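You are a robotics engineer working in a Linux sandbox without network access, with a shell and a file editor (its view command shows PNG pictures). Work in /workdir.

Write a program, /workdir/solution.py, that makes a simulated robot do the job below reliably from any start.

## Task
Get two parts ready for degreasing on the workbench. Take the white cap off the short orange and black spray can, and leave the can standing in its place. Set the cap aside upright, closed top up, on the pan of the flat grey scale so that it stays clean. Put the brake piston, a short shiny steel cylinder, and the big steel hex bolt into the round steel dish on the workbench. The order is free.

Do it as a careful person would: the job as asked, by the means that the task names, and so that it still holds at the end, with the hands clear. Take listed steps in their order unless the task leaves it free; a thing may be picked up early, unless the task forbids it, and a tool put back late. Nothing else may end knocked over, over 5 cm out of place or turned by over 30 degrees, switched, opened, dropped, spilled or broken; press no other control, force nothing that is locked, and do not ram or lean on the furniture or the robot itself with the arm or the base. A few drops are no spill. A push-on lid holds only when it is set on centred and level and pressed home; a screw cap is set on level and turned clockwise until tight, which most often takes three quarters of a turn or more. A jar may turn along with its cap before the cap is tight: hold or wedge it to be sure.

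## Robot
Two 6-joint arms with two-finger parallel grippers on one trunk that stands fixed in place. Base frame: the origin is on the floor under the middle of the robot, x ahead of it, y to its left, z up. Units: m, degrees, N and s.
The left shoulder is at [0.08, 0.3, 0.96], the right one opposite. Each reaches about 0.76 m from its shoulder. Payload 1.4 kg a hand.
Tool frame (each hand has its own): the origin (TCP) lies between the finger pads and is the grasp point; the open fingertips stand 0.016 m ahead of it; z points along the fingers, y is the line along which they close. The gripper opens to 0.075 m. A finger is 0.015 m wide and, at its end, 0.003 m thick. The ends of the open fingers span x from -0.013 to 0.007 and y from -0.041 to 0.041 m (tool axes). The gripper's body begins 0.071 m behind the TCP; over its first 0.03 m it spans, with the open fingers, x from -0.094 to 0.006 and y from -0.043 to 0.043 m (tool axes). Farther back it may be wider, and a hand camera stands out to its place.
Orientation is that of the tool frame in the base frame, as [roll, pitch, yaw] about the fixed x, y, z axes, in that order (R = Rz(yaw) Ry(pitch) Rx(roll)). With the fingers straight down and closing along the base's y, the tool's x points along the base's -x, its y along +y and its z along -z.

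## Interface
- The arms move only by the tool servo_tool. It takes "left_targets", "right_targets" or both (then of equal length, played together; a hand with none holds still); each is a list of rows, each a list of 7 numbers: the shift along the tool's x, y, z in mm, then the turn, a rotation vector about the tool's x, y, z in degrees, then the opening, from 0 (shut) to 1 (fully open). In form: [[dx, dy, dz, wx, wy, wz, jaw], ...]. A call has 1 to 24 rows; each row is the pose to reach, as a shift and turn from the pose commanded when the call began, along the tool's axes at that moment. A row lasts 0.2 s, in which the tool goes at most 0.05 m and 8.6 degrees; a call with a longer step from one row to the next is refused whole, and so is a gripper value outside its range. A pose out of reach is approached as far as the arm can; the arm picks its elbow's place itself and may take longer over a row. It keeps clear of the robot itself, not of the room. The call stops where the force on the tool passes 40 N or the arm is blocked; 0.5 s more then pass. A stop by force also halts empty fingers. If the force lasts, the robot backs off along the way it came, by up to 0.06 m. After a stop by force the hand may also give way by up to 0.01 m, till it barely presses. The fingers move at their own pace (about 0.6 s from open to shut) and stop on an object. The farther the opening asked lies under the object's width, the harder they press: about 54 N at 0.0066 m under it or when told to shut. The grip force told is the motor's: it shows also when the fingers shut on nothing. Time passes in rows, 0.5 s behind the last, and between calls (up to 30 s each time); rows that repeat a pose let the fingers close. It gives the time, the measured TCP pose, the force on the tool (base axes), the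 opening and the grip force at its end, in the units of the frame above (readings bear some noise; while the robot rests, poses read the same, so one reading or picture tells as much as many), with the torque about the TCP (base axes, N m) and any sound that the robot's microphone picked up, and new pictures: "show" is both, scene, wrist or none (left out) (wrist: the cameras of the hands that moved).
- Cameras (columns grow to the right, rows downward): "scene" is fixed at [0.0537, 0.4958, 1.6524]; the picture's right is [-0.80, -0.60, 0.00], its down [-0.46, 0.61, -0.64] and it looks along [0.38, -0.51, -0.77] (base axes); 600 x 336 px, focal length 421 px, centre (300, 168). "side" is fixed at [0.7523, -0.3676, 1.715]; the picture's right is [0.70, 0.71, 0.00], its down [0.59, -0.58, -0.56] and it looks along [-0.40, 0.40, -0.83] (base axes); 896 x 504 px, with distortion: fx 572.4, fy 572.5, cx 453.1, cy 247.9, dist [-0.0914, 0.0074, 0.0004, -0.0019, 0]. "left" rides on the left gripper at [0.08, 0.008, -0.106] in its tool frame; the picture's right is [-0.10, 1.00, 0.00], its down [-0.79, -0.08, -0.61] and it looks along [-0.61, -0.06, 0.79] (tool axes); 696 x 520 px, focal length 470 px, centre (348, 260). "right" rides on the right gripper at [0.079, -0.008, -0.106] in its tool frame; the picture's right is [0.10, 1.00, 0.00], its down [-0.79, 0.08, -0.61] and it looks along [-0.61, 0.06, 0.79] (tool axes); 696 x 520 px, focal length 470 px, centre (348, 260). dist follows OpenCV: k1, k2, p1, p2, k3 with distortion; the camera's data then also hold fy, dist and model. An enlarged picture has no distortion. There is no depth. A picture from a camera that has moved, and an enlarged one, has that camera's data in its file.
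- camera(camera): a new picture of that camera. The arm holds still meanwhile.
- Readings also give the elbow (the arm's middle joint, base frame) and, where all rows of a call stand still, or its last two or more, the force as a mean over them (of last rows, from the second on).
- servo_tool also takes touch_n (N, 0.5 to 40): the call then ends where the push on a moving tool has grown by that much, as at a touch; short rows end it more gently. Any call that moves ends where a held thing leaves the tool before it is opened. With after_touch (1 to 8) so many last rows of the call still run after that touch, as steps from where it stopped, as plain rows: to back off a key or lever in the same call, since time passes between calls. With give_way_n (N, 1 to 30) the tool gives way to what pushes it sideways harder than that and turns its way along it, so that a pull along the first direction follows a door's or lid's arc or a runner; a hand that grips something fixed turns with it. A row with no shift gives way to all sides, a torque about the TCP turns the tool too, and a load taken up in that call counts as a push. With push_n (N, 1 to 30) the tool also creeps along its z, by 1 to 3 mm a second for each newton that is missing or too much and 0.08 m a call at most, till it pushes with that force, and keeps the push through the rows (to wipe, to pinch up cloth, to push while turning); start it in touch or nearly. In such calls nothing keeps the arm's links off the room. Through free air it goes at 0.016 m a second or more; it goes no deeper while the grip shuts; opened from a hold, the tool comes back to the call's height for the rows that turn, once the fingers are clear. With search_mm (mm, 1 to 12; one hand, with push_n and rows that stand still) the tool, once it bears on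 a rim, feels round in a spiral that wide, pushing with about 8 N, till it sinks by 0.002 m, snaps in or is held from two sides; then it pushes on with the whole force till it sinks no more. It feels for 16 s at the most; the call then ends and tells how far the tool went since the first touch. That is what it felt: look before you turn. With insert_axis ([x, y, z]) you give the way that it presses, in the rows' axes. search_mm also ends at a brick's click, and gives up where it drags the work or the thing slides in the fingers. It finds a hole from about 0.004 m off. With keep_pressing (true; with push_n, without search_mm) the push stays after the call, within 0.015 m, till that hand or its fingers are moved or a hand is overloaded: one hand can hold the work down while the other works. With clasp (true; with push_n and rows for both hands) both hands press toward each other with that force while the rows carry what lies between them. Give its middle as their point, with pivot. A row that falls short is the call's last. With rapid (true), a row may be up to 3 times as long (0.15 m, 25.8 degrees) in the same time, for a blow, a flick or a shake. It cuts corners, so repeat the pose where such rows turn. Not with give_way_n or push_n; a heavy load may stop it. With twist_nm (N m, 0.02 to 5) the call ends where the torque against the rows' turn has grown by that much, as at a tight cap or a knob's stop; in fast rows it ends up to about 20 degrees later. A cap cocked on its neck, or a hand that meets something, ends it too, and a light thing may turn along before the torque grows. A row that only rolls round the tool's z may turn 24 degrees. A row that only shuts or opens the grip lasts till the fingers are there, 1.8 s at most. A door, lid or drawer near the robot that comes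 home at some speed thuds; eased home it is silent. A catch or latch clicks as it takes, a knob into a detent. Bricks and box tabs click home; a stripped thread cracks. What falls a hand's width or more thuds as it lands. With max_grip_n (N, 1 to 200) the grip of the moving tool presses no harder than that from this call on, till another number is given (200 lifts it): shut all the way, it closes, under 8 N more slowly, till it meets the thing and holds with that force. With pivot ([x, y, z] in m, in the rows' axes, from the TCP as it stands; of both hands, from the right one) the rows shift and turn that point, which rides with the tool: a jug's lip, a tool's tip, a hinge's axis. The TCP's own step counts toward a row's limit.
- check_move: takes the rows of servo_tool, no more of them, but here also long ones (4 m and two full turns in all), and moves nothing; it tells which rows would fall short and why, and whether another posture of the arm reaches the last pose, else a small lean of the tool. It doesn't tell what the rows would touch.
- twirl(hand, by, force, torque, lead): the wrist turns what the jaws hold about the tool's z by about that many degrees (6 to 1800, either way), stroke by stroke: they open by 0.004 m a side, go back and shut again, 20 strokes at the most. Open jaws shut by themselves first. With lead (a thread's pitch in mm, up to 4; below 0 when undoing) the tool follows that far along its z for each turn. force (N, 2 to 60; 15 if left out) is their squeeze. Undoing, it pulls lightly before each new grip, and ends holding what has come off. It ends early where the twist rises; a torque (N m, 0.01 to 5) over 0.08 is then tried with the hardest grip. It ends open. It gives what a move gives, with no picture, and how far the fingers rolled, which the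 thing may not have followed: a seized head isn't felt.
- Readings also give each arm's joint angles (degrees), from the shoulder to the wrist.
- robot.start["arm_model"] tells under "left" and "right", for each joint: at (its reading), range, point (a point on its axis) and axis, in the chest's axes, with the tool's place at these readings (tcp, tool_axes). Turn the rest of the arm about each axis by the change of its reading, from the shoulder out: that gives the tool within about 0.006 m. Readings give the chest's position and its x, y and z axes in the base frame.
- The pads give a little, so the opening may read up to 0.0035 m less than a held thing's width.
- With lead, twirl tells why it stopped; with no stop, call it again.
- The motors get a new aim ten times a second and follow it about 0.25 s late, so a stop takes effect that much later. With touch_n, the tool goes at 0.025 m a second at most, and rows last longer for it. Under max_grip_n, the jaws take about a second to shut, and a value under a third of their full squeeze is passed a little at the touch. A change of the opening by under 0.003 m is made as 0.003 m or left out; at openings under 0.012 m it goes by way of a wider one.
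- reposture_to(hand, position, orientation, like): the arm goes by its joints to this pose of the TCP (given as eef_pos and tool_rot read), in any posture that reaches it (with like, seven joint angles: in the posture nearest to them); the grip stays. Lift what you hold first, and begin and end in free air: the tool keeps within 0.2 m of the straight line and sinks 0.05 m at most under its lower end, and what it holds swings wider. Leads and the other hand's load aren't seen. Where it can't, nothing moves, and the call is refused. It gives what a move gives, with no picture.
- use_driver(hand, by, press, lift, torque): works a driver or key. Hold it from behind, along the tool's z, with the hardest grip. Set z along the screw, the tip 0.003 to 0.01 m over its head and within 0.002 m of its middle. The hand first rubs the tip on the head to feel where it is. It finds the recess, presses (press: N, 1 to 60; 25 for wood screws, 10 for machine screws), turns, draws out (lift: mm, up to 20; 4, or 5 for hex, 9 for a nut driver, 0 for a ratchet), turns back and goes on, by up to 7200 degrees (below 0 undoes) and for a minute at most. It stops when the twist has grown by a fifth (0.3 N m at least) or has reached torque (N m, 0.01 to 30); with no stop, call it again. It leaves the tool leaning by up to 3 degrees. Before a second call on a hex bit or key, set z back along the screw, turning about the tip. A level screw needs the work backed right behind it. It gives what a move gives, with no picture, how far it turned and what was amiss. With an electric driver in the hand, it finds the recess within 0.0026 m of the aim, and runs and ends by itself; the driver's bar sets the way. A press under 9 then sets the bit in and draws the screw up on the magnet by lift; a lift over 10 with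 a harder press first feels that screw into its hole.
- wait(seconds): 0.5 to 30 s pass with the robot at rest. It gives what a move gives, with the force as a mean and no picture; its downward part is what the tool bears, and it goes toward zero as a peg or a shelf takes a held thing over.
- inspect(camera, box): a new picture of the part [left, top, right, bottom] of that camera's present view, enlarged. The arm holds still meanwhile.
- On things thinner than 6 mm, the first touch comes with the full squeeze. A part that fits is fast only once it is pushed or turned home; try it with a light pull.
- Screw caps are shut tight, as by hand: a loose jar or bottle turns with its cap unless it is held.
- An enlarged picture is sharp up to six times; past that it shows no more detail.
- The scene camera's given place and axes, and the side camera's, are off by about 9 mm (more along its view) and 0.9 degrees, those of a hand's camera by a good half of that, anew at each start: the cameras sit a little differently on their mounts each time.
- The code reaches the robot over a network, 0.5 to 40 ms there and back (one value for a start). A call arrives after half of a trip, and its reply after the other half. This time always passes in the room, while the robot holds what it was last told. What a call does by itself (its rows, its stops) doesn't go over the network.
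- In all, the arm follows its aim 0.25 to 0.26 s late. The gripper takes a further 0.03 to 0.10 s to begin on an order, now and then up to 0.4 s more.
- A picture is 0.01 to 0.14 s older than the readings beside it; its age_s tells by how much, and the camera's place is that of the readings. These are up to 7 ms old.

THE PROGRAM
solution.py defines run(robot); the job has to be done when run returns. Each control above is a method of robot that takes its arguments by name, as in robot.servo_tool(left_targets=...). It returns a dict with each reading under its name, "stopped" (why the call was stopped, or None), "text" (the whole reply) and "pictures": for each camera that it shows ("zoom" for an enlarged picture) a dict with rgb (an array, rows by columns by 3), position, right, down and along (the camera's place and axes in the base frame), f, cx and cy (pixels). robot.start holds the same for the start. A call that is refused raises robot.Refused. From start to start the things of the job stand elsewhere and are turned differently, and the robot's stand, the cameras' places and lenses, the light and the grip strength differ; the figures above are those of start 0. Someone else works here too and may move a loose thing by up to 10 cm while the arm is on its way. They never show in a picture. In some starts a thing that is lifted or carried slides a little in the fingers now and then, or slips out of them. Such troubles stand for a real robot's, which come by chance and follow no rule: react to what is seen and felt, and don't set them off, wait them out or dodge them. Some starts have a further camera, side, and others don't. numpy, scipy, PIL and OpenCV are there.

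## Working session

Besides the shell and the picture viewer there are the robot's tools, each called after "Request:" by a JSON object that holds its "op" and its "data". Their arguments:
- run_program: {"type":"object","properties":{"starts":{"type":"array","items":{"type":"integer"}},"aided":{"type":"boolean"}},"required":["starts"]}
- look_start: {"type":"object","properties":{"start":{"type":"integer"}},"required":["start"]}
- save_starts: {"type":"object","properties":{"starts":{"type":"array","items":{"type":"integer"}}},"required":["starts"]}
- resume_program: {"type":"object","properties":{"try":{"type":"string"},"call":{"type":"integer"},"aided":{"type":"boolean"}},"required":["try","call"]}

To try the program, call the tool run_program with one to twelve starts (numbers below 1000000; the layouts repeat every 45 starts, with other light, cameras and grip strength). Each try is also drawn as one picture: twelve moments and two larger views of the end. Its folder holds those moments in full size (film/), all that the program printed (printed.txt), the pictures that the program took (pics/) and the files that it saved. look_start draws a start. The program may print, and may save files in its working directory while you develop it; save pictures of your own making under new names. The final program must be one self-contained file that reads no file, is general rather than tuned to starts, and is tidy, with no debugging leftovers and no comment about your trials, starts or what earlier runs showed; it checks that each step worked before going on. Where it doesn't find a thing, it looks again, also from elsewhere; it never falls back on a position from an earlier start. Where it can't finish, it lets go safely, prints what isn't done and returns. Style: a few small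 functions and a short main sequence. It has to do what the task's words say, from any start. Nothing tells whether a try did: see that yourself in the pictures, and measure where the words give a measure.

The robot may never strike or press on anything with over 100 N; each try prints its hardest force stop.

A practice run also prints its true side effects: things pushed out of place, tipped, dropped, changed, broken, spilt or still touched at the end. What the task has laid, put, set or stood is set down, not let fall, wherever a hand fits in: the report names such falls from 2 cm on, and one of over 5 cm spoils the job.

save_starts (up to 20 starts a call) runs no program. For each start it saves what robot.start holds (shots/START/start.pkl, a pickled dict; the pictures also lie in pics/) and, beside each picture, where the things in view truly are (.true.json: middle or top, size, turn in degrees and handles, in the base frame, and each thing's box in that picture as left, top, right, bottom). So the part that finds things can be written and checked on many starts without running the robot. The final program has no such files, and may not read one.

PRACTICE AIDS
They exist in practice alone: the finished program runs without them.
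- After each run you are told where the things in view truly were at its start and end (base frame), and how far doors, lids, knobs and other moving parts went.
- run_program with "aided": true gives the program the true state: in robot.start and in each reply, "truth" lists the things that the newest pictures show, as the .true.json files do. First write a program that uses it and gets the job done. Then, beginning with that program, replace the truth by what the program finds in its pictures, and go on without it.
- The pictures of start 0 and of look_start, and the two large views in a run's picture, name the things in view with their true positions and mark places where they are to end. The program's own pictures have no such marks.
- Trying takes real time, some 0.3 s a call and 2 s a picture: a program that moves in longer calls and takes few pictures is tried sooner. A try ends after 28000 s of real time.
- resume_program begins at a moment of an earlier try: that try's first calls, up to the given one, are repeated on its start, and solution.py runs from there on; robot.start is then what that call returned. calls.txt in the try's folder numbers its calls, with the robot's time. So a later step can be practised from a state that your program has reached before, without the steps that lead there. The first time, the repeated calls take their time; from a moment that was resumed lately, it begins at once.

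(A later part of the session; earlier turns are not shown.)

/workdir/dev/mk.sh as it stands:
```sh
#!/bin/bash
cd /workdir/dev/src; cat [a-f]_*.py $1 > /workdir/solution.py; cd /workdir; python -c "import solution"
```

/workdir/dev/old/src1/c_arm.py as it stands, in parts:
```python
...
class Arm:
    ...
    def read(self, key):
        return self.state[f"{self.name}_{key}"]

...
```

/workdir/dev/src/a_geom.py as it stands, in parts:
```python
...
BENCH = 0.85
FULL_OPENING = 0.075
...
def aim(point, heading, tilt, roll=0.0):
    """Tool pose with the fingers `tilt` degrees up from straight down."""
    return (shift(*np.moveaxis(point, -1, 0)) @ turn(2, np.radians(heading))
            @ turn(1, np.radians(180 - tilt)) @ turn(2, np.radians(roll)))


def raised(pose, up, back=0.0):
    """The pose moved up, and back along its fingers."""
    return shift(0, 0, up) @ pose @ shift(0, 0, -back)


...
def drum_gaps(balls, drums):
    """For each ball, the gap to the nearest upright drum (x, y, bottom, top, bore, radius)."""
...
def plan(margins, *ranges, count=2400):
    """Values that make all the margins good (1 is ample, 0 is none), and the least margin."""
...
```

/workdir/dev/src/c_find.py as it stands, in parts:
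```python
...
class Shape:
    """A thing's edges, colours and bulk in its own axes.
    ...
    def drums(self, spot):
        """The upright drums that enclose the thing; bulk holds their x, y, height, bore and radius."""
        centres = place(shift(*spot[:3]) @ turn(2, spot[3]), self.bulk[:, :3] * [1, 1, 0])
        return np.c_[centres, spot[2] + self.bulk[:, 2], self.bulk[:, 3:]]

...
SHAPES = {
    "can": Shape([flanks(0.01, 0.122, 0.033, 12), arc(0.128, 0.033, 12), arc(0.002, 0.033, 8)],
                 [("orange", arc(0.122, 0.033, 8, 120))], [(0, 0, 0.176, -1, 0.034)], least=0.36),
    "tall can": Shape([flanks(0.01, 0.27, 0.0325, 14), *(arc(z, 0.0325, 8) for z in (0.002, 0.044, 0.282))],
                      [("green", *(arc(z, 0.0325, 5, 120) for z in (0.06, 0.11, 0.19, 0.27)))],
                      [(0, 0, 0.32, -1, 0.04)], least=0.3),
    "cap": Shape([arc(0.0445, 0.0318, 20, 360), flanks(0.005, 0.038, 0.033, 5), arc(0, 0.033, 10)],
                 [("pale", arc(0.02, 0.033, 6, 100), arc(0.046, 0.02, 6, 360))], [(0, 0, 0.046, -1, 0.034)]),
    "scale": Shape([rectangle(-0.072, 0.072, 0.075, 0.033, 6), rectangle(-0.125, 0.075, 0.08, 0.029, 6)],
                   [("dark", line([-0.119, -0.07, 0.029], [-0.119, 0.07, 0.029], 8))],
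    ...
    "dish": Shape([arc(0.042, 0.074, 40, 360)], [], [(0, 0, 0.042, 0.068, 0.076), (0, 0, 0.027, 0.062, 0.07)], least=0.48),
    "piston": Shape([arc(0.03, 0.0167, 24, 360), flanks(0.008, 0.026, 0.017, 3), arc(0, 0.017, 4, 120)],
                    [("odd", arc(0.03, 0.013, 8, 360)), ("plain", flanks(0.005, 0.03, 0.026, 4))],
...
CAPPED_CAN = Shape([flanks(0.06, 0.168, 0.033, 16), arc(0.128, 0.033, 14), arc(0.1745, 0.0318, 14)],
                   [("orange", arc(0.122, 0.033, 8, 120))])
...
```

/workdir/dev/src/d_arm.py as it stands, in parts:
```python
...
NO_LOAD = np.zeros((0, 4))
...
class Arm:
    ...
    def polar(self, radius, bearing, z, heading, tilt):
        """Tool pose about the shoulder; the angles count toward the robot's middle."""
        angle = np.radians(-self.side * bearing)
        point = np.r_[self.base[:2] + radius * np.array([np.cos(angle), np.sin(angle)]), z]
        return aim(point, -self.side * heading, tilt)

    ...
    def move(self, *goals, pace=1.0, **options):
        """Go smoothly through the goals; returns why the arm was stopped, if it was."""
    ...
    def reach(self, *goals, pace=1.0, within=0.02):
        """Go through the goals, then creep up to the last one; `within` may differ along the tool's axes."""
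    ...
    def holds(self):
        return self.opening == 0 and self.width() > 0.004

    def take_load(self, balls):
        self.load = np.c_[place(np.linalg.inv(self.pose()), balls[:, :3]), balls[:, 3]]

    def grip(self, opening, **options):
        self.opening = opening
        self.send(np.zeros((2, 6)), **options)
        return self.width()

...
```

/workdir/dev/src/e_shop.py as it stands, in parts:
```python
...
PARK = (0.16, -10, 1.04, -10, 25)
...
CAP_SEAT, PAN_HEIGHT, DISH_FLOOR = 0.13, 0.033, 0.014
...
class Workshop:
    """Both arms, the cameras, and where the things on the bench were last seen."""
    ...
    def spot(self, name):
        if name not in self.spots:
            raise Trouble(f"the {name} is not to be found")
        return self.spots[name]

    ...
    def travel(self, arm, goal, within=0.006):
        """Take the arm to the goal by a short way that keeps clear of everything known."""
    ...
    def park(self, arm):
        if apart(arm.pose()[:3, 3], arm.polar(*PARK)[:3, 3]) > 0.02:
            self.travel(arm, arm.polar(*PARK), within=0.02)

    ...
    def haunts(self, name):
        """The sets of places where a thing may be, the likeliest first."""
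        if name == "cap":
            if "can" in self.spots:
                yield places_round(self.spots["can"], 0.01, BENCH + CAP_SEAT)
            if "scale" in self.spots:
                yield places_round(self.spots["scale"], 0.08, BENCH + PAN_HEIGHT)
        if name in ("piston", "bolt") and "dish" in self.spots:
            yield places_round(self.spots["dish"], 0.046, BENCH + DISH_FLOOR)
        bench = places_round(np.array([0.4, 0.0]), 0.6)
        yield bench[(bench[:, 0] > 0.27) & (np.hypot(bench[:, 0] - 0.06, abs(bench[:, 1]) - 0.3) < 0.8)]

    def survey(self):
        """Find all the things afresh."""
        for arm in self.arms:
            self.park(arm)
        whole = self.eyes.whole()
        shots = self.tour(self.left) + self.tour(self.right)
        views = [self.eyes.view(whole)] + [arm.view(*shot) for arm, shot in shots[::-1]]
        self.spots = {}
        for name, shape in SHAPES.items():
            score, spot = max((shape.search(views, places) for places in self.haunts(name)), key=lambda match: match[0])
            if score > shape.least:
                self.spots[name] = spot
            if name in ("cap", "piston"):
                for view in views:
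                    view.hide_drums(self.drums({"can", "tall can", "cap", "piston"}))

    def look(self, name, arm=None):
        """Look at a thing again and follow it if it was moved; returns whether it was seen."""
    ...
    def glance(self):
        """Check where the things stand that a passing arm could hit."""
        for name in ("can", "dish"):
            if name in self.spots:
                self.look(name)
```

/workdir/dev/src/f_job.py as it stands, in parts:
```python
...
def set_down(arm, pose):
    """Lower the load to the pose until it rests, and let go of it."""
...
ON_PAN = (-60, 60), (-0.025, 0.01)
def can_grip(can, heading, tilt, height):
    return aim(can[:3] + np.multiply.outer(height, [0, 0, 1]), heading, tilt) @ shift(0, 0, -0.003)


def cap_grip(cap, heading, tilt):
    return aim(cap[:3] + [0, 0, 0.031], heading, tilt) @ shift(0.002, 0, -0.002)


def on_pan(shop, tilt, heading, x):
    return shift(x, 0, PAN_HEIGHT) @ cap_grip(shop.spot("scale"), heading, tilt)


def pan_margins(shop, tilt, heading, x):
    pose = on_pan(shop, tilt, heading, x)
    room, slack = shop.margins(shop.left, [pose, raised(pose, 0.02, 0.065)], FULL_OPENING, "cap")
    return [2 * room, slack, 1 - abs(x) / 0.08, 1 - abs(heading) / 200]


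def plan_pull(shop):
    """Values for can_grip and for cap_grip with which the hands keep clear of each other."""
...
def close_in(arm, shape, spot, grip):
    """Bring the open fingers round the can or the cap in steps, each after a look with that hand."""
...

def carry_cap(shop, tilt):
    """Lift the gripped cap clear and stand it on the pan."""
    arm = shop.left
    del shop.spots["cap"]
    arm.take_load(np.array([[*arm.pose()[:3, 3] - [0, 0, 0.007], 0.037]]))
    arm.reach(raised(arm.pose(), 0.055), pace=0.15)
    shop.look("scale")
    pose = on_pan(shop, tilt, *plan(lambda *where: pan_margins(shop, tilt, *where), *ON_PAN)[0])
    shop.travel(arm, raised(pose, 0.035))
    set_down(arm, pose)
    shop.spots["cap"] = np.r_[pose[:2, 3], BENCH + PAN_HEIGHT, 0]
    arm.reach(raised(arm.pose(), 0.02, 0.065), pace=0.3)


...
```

View /workdir/runs/014_start0/film.png

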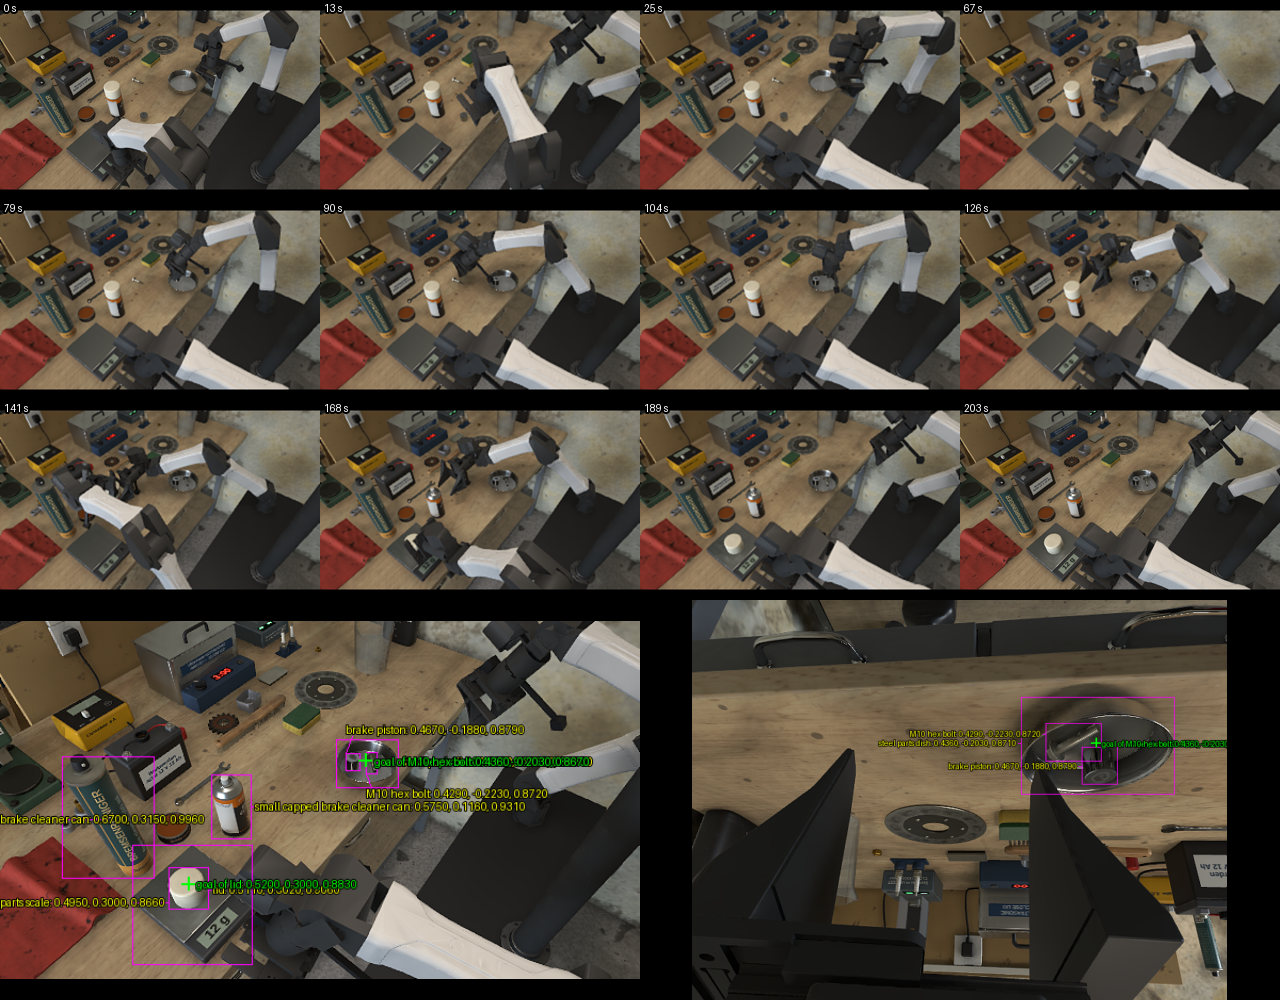

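```bash
cd /workdir; grep -n "put_in_dish" -A24 runs/014_start1/notes.txt | cut -c1-220; echo; grep -n "put_in_dish" -A200 runs/014_start0/notes.txt | cut -c1-200 | grep -v "^[0-9]*->> travel" | sed -n 1,150p
```

```text
51:>> put_in_dish  piston
52->> pick_up  piston
53-refine (can (0.7424 [0.5952, 0.0048, 0.85, 0.0]) moved [-2.2, -1.0, 0.0, 0.0] sight 1.0) [36 0.1s]
54-refine (dish (0.77 [0.4566, -0.2192, 0.85, 0.0]) moved [-2.0, 1.0, 0.0, 0.0] sight 1.0) [37 0.0s]
55-plan (plan_pick [25.6349, 7.3494, -75.4773, -0.0152, 0.0267] [1.0, 0.96, 1.33, 1.0, 1.36, 1.02, 1.02]) [37 1.8s]
56-   #38 57.1 r 2 r [0.0,0.0,0.0,0.0,0.0,0.0,0.9]  -> (0.2183 -0.3292 1.0395) F (0.2 0.6 0.4) w 0.064  
57->> travel  right
58-   #39 60.2 r 13 r [-80.1,279.4,140.1,-13.4,14.5,-28.3,0.9]  -> (0.3943 -0.0784 0.9489) F (-4.5 -4.1 -2.1) w 0.064  
59-refine (piston (0.6542 [0.3989, -0.0787, 0.85, 0.0]) moved [-0.6, -1.3, 0.0, 0.0] sight 2.0) [41 0.2s]
60-   #42 62.6 r 6 r [8.1,2.5,74.4,0.3,0.1,0.0,0.9]  -> (0.401 -0.0658 0.8789) F (1.1 -0.5 1.5) w 0.064  
61-   #43 63.4 r 1 r [4.3,-2.3,3.2,0.6,0.8,0.2,0.9]  -> (0.3982 -0.0677 0.8737) F (-0.7 0.0 1.1) w 0.064  
62-   #44 64.9 r 2 r [0.0,0.0,0.0,0.0,0.0,0.0,0.0] {'max_grip_n': 200} -> (0.3982 -0.0676 0.8738) F (0.7 -0.1 1.6) w 0.032  
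63-   #45 66.4 r 5 r [-8.4,3.0,-54.4,-0.0,0.0,0.0,0.0]  -> (0.392 -0.0722 0.9134) F (-2.7 -1.5 -4.4) w 0.032  
64-      TRUE piston [0.394, -0.085, 0.904] yaw -82.0 tilt 3
65-refine (can (0.7633 [0.5947, 0.0055, 0.85, 0.0]) moved [-0.5, 0.6, 0.0, 0.0] sight 1.0) [46 0.1s]
66-refine (dish (0.7567 [0.4593, -0.2211, 0.85, 0.0]) moved [2.6, -2.0, 0.0, 0.0] sight 1.0) [47 0.1s]
67-plan (over_dish [-22.2988, -0.0287, 0.0131] [1.12, 1.21, 1.05]) [47 1.1s]
68->> travel  right
69-minimise (travel [0.0225, 0.0024, 0.0108, 0.002]) [47 0.9s]
70-   #48 70.7 r 10 r [6.8,-139.3,-28.5,4.8,-3.8,36.3,0.0]  -> (0.4184 -0.1417 0.9469) F (-0.3 0.3 -1.5) w 0.0 stopped in row 6 (right hand): the held thing left the tool; the commanded pose is now the measured one 
71-      TRUE piston [0.394, -0.08, 0.865] yaw -87.0 tilt 0
72-!! TROUBLE in travel the right hand was stopped: stopped in row 6 (right hand): the held thing left the tool; the commanded pose is now the measured one
73->> survey 
74->> travel  right
75-   #49 73.7 r 12 r [185.0,-175.6,-151.5,6.4,-20.0,14.3,0.0]  -> (0.2163 -0.3329 1.05) F (1.0 1.9 3.5) w 0.0  

51:>> put_in_dish  piston
52->> pick_up  piston
53-refine (can (0.7443 [0.5723, 0.1137, 0.85, 0.0]) moved [-1.0, -0.3, 0.0, 0.0] sight 1.0) [36 0.1s]
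54-refine (dish (0.7012 [0.4303, -0.2058, 0.85, 0.0]) moved [-0.2, 0.5, 0.0, 0.0] sight 1.0) [37 0.1s]
55-plan (plan_pick [43.9966, 29.0964, -22.0646, 0.0303, -0.0007] [1.0, 0.85, 1.27, 1.0, 1.08, 2.14, 1.01]) [37 2.1s]
56-   #38 62.6 r 2 r [0.0,0.0,0.0,0.0,0.0,0.0,0.9]  -> (0.2189 -0.3285 1.0393) F (-0.1 -1.5 -0.6) w 0.064  
58-   #39 67.1 r 20 r [-95.1,420.4,157.7,-25.0,-3.2,-48.4,0.9]  -> (0.4434 0.0563 0.9412) F (-9.3 -9.3 -3.8) w 0.064  
59-refine (piston (0.6736 [0.4537, 0.0691, 0.85, 0.0]) moved [-0.6, 0.0, 0.0, 0.0] sight 1.9118) [41 0.2s]
60-   #42 69.3 r 6 r [11.9,1.0,72.0,0.2,0.0,-0.5,0.9]  -> (0.4593 0.0745 0.8757) F (-3.5 -4.0 0.4) w 0.064  
61-   #43 70.0 r 1 r [0.9,-0.8,3.1,0.1,0.1,-0.1,0.9]  -> (0.4602 0.075 0.872) F (-2.5 -2.5 0.7) w 0.064  
62-   #44 71.7 r 2 r [0.0,0.0,0.0,0.0,0.0,0.0,0.0] {'max_grip_n': 200} -> (0.4607 0.0749 0.8721) F (-3.9 -3.0 0.3) w 0.0324  
63-   #45 73.0 r 4 r [-21.8,-0.1,-49.3,0.0,0.0,-0.0,0.0]  -> (0.455 0.069 0.9061) F (-4.6 -5.0 -4.6) w 0.0324  
64-      TRUE piston [0.453, 0.065, 0.898] yaw -116.0 tilt 3
65-refine (can (0.7508 [0.5716, 0.1139, 0.85, 0.0]) moved [-0.8, 0.2, 0.0, 0.0] sight 1.0) [46 0.1s]
66-refine (dish (0.6416 [0.4305, -0.2053, 0.85, 0.0]) moved [0.1, 0.5, 0.0, 0.0] sight 0.575) [47 0.1s]
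67-plan (over_dish [6.3751, 0.0281, 0.0133] [1.09, 2.24, 1.04]) [47 1.0s]
69-minimise (travel [0.0257, 0.0316, 0.007, 0.0]) [47 0.8s]
70-   #48 77.7 r 11 r [143.5,-191.0,-99.6,11.1,-2.3,20.8,0.0]  -> (0.465 -0.1861 0.9332) F (4.2 1.4 -0.1) w 0.0324  
71-      TRUE piston [0.462, -0.186, 0.928] yaw -139.0 tilt 1
72-refine (dish (0.7649 [0.4322, -0.2058, 0.85, 0.0]) moved [1.6, -0.6, 0.0, 0.0] sight 1.3) [50 0.2s]
73->> set_down right
74-   #51 79.2 r 3 r [14.1,-3.5,26.7,0.4,0.3,-0.1,0.0]  -> (0.4681 -0.1872 0.9111) F (0.6 1.2 1.6) w 0.0324  
75-      TRUE piston [0.465, -0.187, 0.907] yaw -139.0 tilt 2
76-   #52 79.9 r 1 r [5.4,-1.2,6.1,0.2,1.3,-0.1,0.0]  -> (0.4659 -0.1885 0.9003) F (-0.7 0.3 0.8) w 0.0324  
77-      TRUE piston [0.463, -0.188, 0.896] yaw -139.0 tilt 1
78-   #53 81.6 r 1 r [9.8,-0.8,20.1,0.4,-0.2,0.3,0.0] {'touch_n': 4} -> (0.4702 -0.1876 0.8841) F (-0.4 0.0 0.1) w 0.0324 stopped in row 1 (right hand): the force on the tool changed by as much as was
79-      TRUE piston [0.467, -0.188, 0.879] yaw -139.0 tilt 1
80-   #54 82.7 r 2 r [0.0,0.0,0.0,0.0,0.0,0.0,0.6]  -> (0.4703 -0.188 0.884) F (-0.5 0.5 -1.2) w 0.0464  
81-   #55 84.2 r 5 r [-29.4,-0.1,-52.4,0.0,-0.0,-0.0,0.6]  -> (0.469 -0.1883 0.9356) F (0.4 1.1 -1.3) w 0.0464  
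82:>> put_in_dish  bolt
83->> pick_up  bolt
84-refine (can (0.7257 [0.5721, 0.1136, 0.85, 0.0]) moved [0.4, -0.3, 0.0, 0.0] sight 1.0) [56 0.1s]
85-refine (dish (0.664 [0.4288, -0.2053, 0.85, 0.0]) moved [-3.5, 0.5, 0.0, 0.0] sight 0.875) [57 0.1s]
86-plan (plan_pick [1.8081, 41.2745, 1.2312, -0.0173, -0.0] [1.0, 0.79, 1.05, 1.01, 1.51, 1.68, 1.13]) [57 1.9s]
87-   #58 87.2 r 2 r [0.0,0.0,0.0,0.0,0.0,0.0,0.5]  -> (0.4696 -0.1885 0.9376) F (2.4 0.9 -0.9) w 0.0394  
89-   #59 88.9 r 6 r [-128.2,48.7,77.7,10.6,-12.0,15.4,0.5]  -> (0.5933 -0.0938 0.9431) F (-10.5 -5.7 -3.1) w 0.0394  
90-   #60 89.7 r 1 r [7.5,3.5,7.6,0.3,0.7,-0.1,0.5]  -> (0.5924 -0.0901 0.9333) F (0.0 -1.1 0.3) w 0.0394  
91-refine (bolt (0.6109 [0.6274, -0.0904, 0.85, 3.2949]) moved [1.6, 0.0, 0.0, 56.6] sight 1.484) [62 0.3s]
92-   #63 91.9 r 5 r [11.4,0.6,60.7,0.1,0.0,0.3,0.5]  -> (0.6218 -0.0846 0.8801) F (-3.2 -0.7 0.6) w 0.0394  
93-   #64 92.6 r 1 r [-1.7,-3.8,1.3,-0.2,0.0,0.0,0.5]  -> (0.6242 -0.0882 0.8796) F (-7.8 -3.0 -0.3) w 0.0394  
94-   #65 93.9 r 1 r [12.1,-0.1,13.8,0.0,-0.1,-0.3,0.5] {'touch_n': 4} -> (0.6237 -0.0887 0.8731) F (-5.7 -2.8 -1.0) w 0.0394 stopped in row 1 (right hand): the force on the tool changed by as much as
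95-   #66 94.8 r 1 r [7.4,0.5,9.3,-0.2,-0.4,-0.2,0.5] {'touch_n': 4} -> (0.625 -0.0884 0.8741) F (-1.5 -0.1 0.6) w 0.0394 stopped in row 1 (right hand): the force on the tool changed by as much as was
96-   #67 95.7 r 1 r [9.1,0.1,9.2,0.0,-0.1,-0.3,0.5] {'touch_n': 4} -> (0.625 -0.0888 0.8741) F (-3.5 -0.7 -0.3) w 0.0394 stopped in row 1 (right hand): the force on the tool changed by as much as was
97-   #68 96.8 r 2 r [0.0,0.0,0.0,0.0,0.0,0.0,0.0] {'max_grip_n': 200} -> (0.6252 -0.0885 0.8744) F (-5.2 -2.6 -0.1) w 0.0074  
98-      TRUE bolt [0.634, -0.087, 0.858] yaw -175.0 tilt 0
99-   #69 98.2 r 4 r [-29.3,-0.0,-44.2,-0.0,0.0,0.0,0.0]  -> (0.6166 -0.0898 0.9138) F (-0.6 -0.5 -1.5) w 0.0074  
100-      TRUE bolt [0.625, -0.091, 0.897] yaw -175.0 tilt 2
101-refine (can (0.7138 [0.5726, 0.1133, 0.85, 0.0]) moved [0.4, -0.3, 0.0, 0.0] sight 1.0) [70 0.1s]
102-refine (dish (0.65 [0.4315, -0.2058, 0.85, 0.0]) moved [2.6, -0.6, 0.0, 0.0] sight 1.0) [71 0.1s]
103-plan (over_dish [-61.6942, -0.0153, -0.0114] [1.04, 1.74, 1.04]) [71 1.1s]
105-minimise (travel [0.0451, 0.0951, 0.0, 0.0]) [71 0.9s]
106-   #72 103.9 r 15 r [141.3,-119.5,-142.2,31.5,-1.0,37.8,0.0]  -> (0.4245 -0.2144 0.936) F (5.5 2.1 1.1) w 0.0074  
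107-      TRUE bolt [0.431, -0.222, 0.921] yaw 136.0 tilt 2
108-refine (dish (0.7476 [0.4306, -0.2051, 0.85, 0.0]) moved [-1.0, 0.7, 0.0, 0.0] sight 1.5) [74 0.1s]
109->> set_down right
110-   #75 105.4 r 3 r [22.9,-3.0,21.9,0.9,0.0,-0.6,0.0]  -> (0.419 -0.2151 0.9111) F (0.4 0.8 1.5) w 0.0074  
111-      TRUE bolt [0.426, -0.223, 0.897] yaw 135.0 tilt 2
112-   #76 106.2 r 1 r [4.2,2.2,5.4,0.6,-0.2,-0.6,0.0]  -> (0.4201 -0.2149 0.9019) F (1.7 -0.3 1.4) w 0.0074  
113-      TRUE bolt [0.427, -0.224, 0.888] yaw 135.0 tilt 1
114-   #77 107.7 r 1 r [15.0,1.7,17.0,-0.3,0.1,0.2,0.0] {'touch_n': 4} -> (0.4224 -0.2144 0.8864) F (-1.0 -1.3 0.6) w 0.0074 stopped in row 1 (right hand): the force on the tool changed by as much as 
115-      TRUE bolt [0.429, -0.223, 0.872] yaw 135.0 tilt 1
116-   #78 108.8 r 2 r [0.0,0.0,0.0,0.0,0.0,0.0,0.3]  -> (0.4227 -0.2146 0.8864) F (0.1 -0.6 0.9) w 0.0215  
117-   #79 110.3 r 5 r [-39.7,-0.3,-45.3,0.0,-0.0,-0.0,0.3]  -> (0.4207 -0.2149 0.9406) F (4.1 0.1 -0.7) w 0.0215  
118->> set_cap_aside 
120-   #80 112.9 r 10 r [-21.6,-221.0,-108.1,-20.9,15.2,-31.2,0.3]  -> (0.2242 -0.3234 1.043) F (2.3 0.2 3.0) w 0.0215  
121-   #81 114.2 r 2 r [0.0,0.0,0.0,0.0,0.0,0.0,1.0]  -> (0.2233 -0.3233 1.043) F (-0.2 -0.6 2.1) w 0.0749  
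122-refine (can (0.7159 [0.5731, 0.113, 0.85, 0.0]) moved [0.4, -0.3, 0.0, 0.0] sight 1.0) [82 0.1s]
123-refine (dish (0.7167 [0.4309, -0.2066, 0.85, 0.0]) moved [0.3, -1.6, 0.0, 0.0] sight 1.0) [83 0.1s]
124-plan (plan_pull [85.1557, 82.0776, 0.0929, -73.5308, 68.0, -56.7377, 0.0041] [0.52, 0.46, 0.96, 0.9, 0.99, 1.2, 0.84, 0.95, 0.72]) [83 6.6s]
126-   #84 126.3 r 24 r [-220.0,418.5,185.6,-79.1,-42.2,-57.8,1.0]  -> (0.5683 0.0394 0.9734) F (-8.4 -3.2 0.0) w 0.0749  
127->> close_in right  [0.5731, 0.113, 0.85, 0.0] 
128-refine (? (0.7608 [0.5712, 0.1151, 0.8509, 0.0]) moved [-2.0, 2.1, 0.9, 0.0] sight 1.0) [85 0.2s]
129-   #86 128.1 r 5 r [14.7,-0.6,36.1,-0.3,-0.2,-1.1,1.0]  -> (0.5705 0.0734 0.9542) F (-7.7 -4.3 1.1) w 0.0749  
130-   #87 128.8 r 1 r [0.5,-1.5,-0.4,0.3,0.3,0.3,1.0]  -> (0.5722 0.0738 0.9546) F (-5.1 -1.9 -2.2) w 0.0749  
131-refine (? (0.7514 [0.5707, 0.1122, 0.8475, 0.0]) moved [-0.5, -2.9, -3.4, 0.0] sight 1.0) [88 0.2s]
132-   #89 130.1 r 3 r [4.7,0.4,19.7,0.3,0.3,0.4,1.0]  -> (0.5747 0.0919 0.9483) F (-3.7 -2.0 0.2) w 0.0749  
133-   #90 130.8 r 1 r [0.9,1.3,0.8,-0.1,0.2,0.5,1.0]  -> (0.5745 0.0927 0.9484) F (-9.6 -4.6 1.1) w 0.0749  
134-   #91 131.5 r 1 r [1.1,1.1,0.0,-0.1,-0.2,0.1,1.0]  -> (0.5742 0.0926 0.9485) F (-2.8 -2.4 1.1) w 0.0749  
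135-refine (? (0.7108 [0.5712, 0.1134, 0.8513, 0.0]) moved [0.4, 1.2, 3.8, 0.0] sight 0.95) [92 0.2s]
136-   #93 132.8 r 3 r [-3.0,0.5,22.8,-0.2,-0.1,-0.3,1.0]  -> (0.575 0.1149 0.9477) F (-3.6 -1.5 1.0) w 0.0749  
137-refine (? (0.6541 [0.5712, 0.1139, 0.8522, 0.0]) moved [0.0, 0.5, 0.9, 0.0] sight 0.8333) [94 0.2s]
138-   #95 133.8 r 1 r [-1.6,-0.7,1.0,-0.1,0.1,0.4,1.0]  -> (0.5765 0.1162 0.9485) F (-10.7 -5.4 0.5) w 0.0749  
139-   #96 134.9 r 2 r [0.0,0.0,0.0,0.0,0.0,0.0,0.0] {'max_grip_n': 200} -> (0.5765 0.1177 0.9491) F (-5.4 -3.2 0.2) w 0.0647  
141-   #97 139.5 l 20 r [-277.1,-197.2,127.1,60.5,-36.2,57.4,1.0]  -> (0.5522 0.1874 1.0475) F (4.4 2.7 2.5) w 0.0749  
142->> close_in left  [0.5731, 0.113, 0.85, 0.0] 
143-refine (? (0.7091 [0.5745, 0.1061, 0.8512, 0.0]) moved [1.3, -7.0, 1.1, 0.0] sight 0.75) [98 0.2s]
144-   #99 141.2 l 5 r [-2.7,-3.7,40.1,0.6,-0.5,-0.3,1.0]  -> (0.5596 0.1482 1.0408) F (0.8 1.3 2.2) w 0.0749  
145-   #100 142.0 l 1 r [5.8,1.9,0.8,-0.3,0.9,-0.4,1.0]  -> (0.5607 0.1494 1.0349) F (5.5 1.9 3.0) w 0.0749  
146-refine (? (0.6343 [0.574, 0.1073, 0.8512, 0.0]) moved [-0.5, 1.2, 0.0, 0.0] sight 0.75) [101 0.2s]
147-   #102 143.3 l 3 r [0.4,-0.3,21.4,-0.0,0.0,-0.1,1.0]  -> (0.5665 0.1302 1.0259) F (0.3 1.0 0.5) w 0.0749  
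148-refine (? (0.676 [0.5742, 0.1076, 0.8512, 0.0]) moved [0.1, 0.2, 0.0, 0.0] sight 0.7833) [103 0.2s]
149-   #104 144.7 l 3 r [-0.8,-0.2,21.3,-0.1,-0.2,-0.1,1.0]  -> (0.5716 0.1118 1.0198) F (-5.0 0.6 -0.1) w 0.0749  
150-refine (? (0.6532 [0.5754, 0.1067, 0.8519, 0.0]) moved [1.1, -0.9, 0.7, 0.0] sight 0.75) [105 0.1s]
151-   #106 145.5 l 1 r [-0.7,1.6,2.2,-0.1,-0.1,-0.2,1.0]  -> (0.5732 0.1111 1.0141) F (-12.3 0.8 -2.2) w 0.0749  
152-   #107 146.3 l 1 r [-5.6,0.3,-1.0,0.0,-0.4,0.9,1.0]  -> (0.5747 0.11 1.0173) F (2.0 -0.2 1.0) w 0.0749  
153-   #108 147.6 l 2 r [0.0,0.0,0.0,0.0,0.0,0.0,0.0] {'max_grip_n': 45} -> (0.5749 0.1099 1.017) F (-6.5 0.7 -1.1) w 0.0644  
154-   #109 150.9 l 14 r [-51.4,0.8,-19.7,0.0,0.0,-0.0,0.0]  -> (0.5765 0.1098 1.0738) F (-8.4 -0.5 -3.6) w 0.0644  (heard: pop)
155-      TRUE cap [0.579, 0.115, 1.06] yaw -48.0 tilt 1
156-refine (scale (0.7079 [0.5157, 0.3013, 0.85, 0.0016]) moved [0.0, -0.2, 0.0, -2.5] sight 1.0) [110 0.1s]
157-plan (carry_cap [0.0715, -0.0] [-1.41, 1.09, 1.0, 1.0]) [110 1.1s]
159-minimise (travel [0.1096, 0.0568, 0.0181, 0.0]) [110 0.9s]
160-   #111 158.1 l 22 r [179.4,-3.6,-149.6,-68.0,-2.2,-27.6,0.0]  -> (0.5117 0.2983 0.9619) F (-1.1 -1.1 1.6) w 0.0644  
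161-      TRUE cap [0.511, 0.297, 0.943] yaw 24.0 tilt 1
162->> set_down left
163-   #112 159.0 l 2 r [17.0,5.8,5.2,-1.1,-0.2,-0.4,0.0]  -> (0.5111 0.3036 0.9441) F (-0.6 -0.8 2.8) w 0.0644  
164-      TRUE cap [0.51, 0.302, 0.925] yaw 25.0 tilt 1
165-   #113 160.8 l 1 r [23.7,0.8,7.8,0.1,0.2,0.3,0.0] {'touch_n': 4} -> (0.5121 0.3033 0.9258) F (0.5 0.4 -1.8) w 0.0644 stopped in row 1 (left hand): the force on the tool changed by as much as was 
166-      TRUE cap [0.512, 0.302, 0.907] yaw 25.0 tilt 1
167-   #114 161.9 l 2 r [0.0,0.0,0.0,0.0,0.0,0.0,1.0]  -> (0.5097 0.3044 0.9216) F (0.1 -0.3 -1.8) w 0.0749  
168-   #115 164.4 l 10 r [-21.8,-0.4,-71.2,0.0,0.0,-0.0,1.0]  -> (0.4534 0.3039 0.9721) F (3.3 -0.3 -0.6) w 0.0749  
169-   #116 165.6 r 2 r [0.0,0.0,0.0,0.0,0.0,0.0,1.0]  -> (0.5761 0.1181 0.9493) F (-1.1 0.4 -0.1) w 0.0749  
170-   #117 168.5 r 12 r [-9.4,-0.2,-76.4,0.0,0.1,-0.0,1.0]  -> (0.5708 0.0477 0.9598) F (5.7 2.9 -0.6) w 0.0749  
171->> survey 
173-   #118 171.2 l 11 r [5.8,31.3,-241.1,-9.0,42.7,-5.9,1.0]  -> (0.2214 0.3296 1.0412) F (-0.9 -1.0 -1.8) w 0.0749  
175-   #119 176.6 r 24 r [-21.5,318.6,-404.8,79.3,42.6,58.4,1.0]  -> (0.2225 -0.328 1.0428) F (1.7 2.9 2.1) w 0.0749  
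177-   #129 178.9 l 8 r [-49.5,-144.6,49.4,10.1,14.0,28.7,1.0]  -> (0.3159 0.2046 1.023) F (-3.1 1.3 -2.0) w 0.0749  
179-   #131 180.8 l 7 r [15.9,-124.3,-23.0,8.2,-4.2,29.4,1.0]  -> (0.2606 0.0926 1.0377) F (0.0 1.9 -1.6) w 0.0749  
181-   #133 183.2 l 9 r [-19.5,55.5,-20.5,-11.8,-6.0,-38.2,1.0]  -> (0.3063 0.1166 1.0661) F (-1.5 1.1 -3.1) w 0.0749  
183-   #135 185.3 l 8 r [-28.2,190.5,6.8,2.4,0.4,13.6,1.0]  -> (0.3648 0.3026 1.0659) F (-2.2 -1.2 -1.6) w 0.0749  
185-   #137 187.1 l 6 r [59.8,-132.2,-4.5,2.1,-5.1,0.2,1.0]  -> (0.2625 0.2011 1.0449) F (3.1 0.2 3.7) w 0.0749  
187-   #139 189.2 l 8 r [76.2,103.4,-41.4,-16.7,-0.9,-30.9,1.0]  -> (0.2264 0.3297 1.045) F (1.7 -2.2 2.5) w 0.0749  
188-tour (left 10 [-0.7, 0.2, -0.5, 3.1, 0.0, 1.2]) [139 1.7s]
190-   #140 192.8 r 8 r [-54.4,139.9,56.0,-9.1,16.2,-28.3,1.0]  -> (0.3162 -0.2041 1.0144) F (-3.3 -1.4 -2.0) w 0.0749  
192-   #142 194.8 r 7 r [9.8,120.9,-24.9,-6.1,-5.3,-29.5,1.0]  -> (0.2632 -0.0947 1.0349) F (2.9 0.9 -0.7) w 0.0749  
194-   #144 197.2 r 9 r [-14.3,-54.6,-20.6,11.4,-5.7,37.8,1.0]  -> (0.3084 -0.1215 1.0605) F (0.6 1.8 0.6) w 0.0749  
196-   #146 199.2 r 7 r [-19.4,-180.7,6.9,-3.9,0.5,-13.4,1.0]  -> (0.3652 -0.294 1.0596) F (3.1 0.0 1.5) w 0.0749  
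198-   #148 201.0 r 6 r [57.8,126.6,0.5,-0.4,-4.8,-0.3,1.0]  -> (0.2613 -0.2037 1.0388) F (3.1 1.5 4.4) w 0.0749  
200-   #150 203.3 r 8 r [79.9,-91.3,-36.1,14.9,-0.4,31.8,1.0]  -> (0.2226 -0.323 1.0378) F (1.4 -3.6 4.9) w 0.0749  
201-tour (right 14 [0.3, 0.3, 0.5, -0.3, -0.1, 0.1]) [150 2.8s]
202-search (can 11 (0.7434 [0.5737, 0.1153, 0.85, 0.0])) [150 1.9s]
203-search (tall can 11 (0.6124 [0.6649, 0.3166, 0.85, 0.0])) [150 0.4s]
204-search (cap 11 (0.254 [0.5643, 0.1222, 0.98, 0.0])) [150 0.4s]
205-search (cap 11 (0.3104 [0.5029, 0.3024, 0.85, 0.0])) [150 2.0s]
206-search (scale 11 (0.7142 [0.5168, 0.3022, 0.85, 0.0])) [150 2.0s]
207-search (dish 11 (0.7862 [0.4333, -0.2063, 0.85, 0.0])) [150 0.2s]
208-search (piston 11 (0.2869 [0.4642, -0.1911, 0.864, 0.0])) [150 0.8s]
209-search (piston 11 (0.3796 [0.4211, 0.2384, 0.85, 0.0])) [150 1.9s]
210-search (bolt 11 (0.3176 [0.4251, -0.2264, 0.864, 2.4405])) [150 4.6s]
211-search (bolt 11 (0.326 [0.3073, -0.5251, 0.85, 3.4077])) [150 46.2s]
212-cpu 115.3106 calls 150
```

```bash
cd /workdir/dev; python - <<'EOF'
import re
p='src/f_job.py'; s=open(p).read()
s=s[:s.index('def carry_cap')]+'''def carry_cap(shop, arm, tilt):
    """Stand the gripped cap on the pan."""
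    shop.look("scale")
    pose = on_pan(shop, tilt, *plan(lambda *where: pan_margins(shop, tilt, *where), *ON_PAN)[0])
    arm.take_load(np.array([[*arm.pose()[:3, 3] - [0, 0, 0.007], 0.037]]))
    shop.travel(arm, raised(pose, 0.035))
    set_down(arm, pose)
    shop.spots["cap"] = np.r_[pose[:2, 3], BENCH + PAN_HEIGHT, 0]
    arm.reach(raised(arm.pose(), 0.02, 0.065), pace=0.3)


def set_cap_aside(shop, name):
    left, right = shop.arms
    shop.park(right)
    right.grip(FULL_OPENING)
    shop.glance()
    hold, pull = plan_pull(shop)
    shop.travel(right, raised(can_grip(shop.spots["can"], *hold), 0.02, 0.075))
    close_in(right, CAPPED_CAN, shop.spots["can"], lambda can: can_grip(can, *hold))
    right.grip(0.0, max_grip_n=200)
    try:
        shop.travel(left, raised(cap_grip(shop.spots["can"] + [0, 0, CAP_SEAT, 0], *pull), 0, 0.075))
        close_in(left, CAPPED_CAN, shop.spots["can"], lambda can: cap_grip(can + [0, 0, CAP_SEAT, 0], *pull))
        left.grip(0.0, max_grip_n=45)
        shop.spots.pop("cap", None)
        left.reach(raised(left.pose(), 0.055), pace=0.15)
        carry_cap(shop, left, pull[1])
    finally:
        right.grip(FULL_OPENING)
        right.reach(raised(right.pose(), 0.01, 0.075), pace=0.25)


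# ---------------------------------------------------------------- the job

STEPS = {"piston": (put_in_dish, DISH_FLOOR), "bolt": (put_in_dish, DISH_FLOOR), "cap": (set_cap_aside, PAN_HEIGHT)}


def undone(shop):
    return [name for name, (_, height) in STEPS.items()
            if name not in shop.spots or not np.isclose(shop.spots[name][2], BENCH + height)]


def withdraw(shop):
    for arm in shop.arms:
        if not arm.holds():
            arm.load = NO_LOAD
        if arm.pose()[2, 3] < BENCH + 0.07:
            arm.move(raised(arm.pose(), 0.05), pace=0.5)
        if not arm.holds():
            arm.grip(FULL_OPENING)


def run(robot):
    shop, tries = Workshop(robot), dict.fromkeys(STEPS, 0)
    for arm in shop.arms:
        arm.move(raised(arm.pose(), 0.05))
        arm.move(aim(arm.pose()[:3, 3] + [0, 0, 0.04], 0, 15), arm.polar(*PARK))
    for _ in range(4):
        try:
            shop.survey()
            for name in sorted(undone(shop), key=tries.get):
                tries[name] += 1
                STEPS[name][0](shop, name)
            break
        except (Trouble, robot.Refused) as trouble:
            print(str(trouble)[:90])
            withdraw(shop)
    shop.survey()
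'''
open(p,'w').write(s)
p='src/e_shop.py'; s=open(p).read()
s=s.replace('''        yield bench[(bench[:, 0] > 0.27) & (np.hypot(bench[:, 0] - 0.06, abs(bench[:, 1]) - 0.3) < 0.8)]
''','''        bench = bench[(bench[:, 0] > 0.27) & (np.hypot(bench[:, 0] - 0.06, abs(bench[:, 1]) - 0.3) < 0.8)]
        taken = [(*drum[:4], -1, drum[5]) for drum in self.drums({"can", "tall can", "scale", "dish"})]
        yield bench[drum_gaps(np.c_[bench, 0 * bench[:, 0]], taken) > 0]
''')
s=s.replace('''        self.spots = {}
        for name, shape in SHAPES.items():
''','''        self.spots = {name: spot for name, spot in self.spots.items() if np.isclose(spot[2], BENCH + DISH_FLOOR)}
        for name, shape in SHAPES.items():
            if name in self.spots:
                continue
''')
open(p,'w').write(s)
p='src/c_find.py'; s=open(p).read()
a=s.index('    "cap": Shape('); b=s.index('    "scale": Shape('); c=s.index('    "piston": Shape(')
s=s[:a]+s[b:c]+s[a:b]+s[c:]
open(p,'w').write(s)
EOF
./mk.sh z_dev.py
```

```text
(no output)
```

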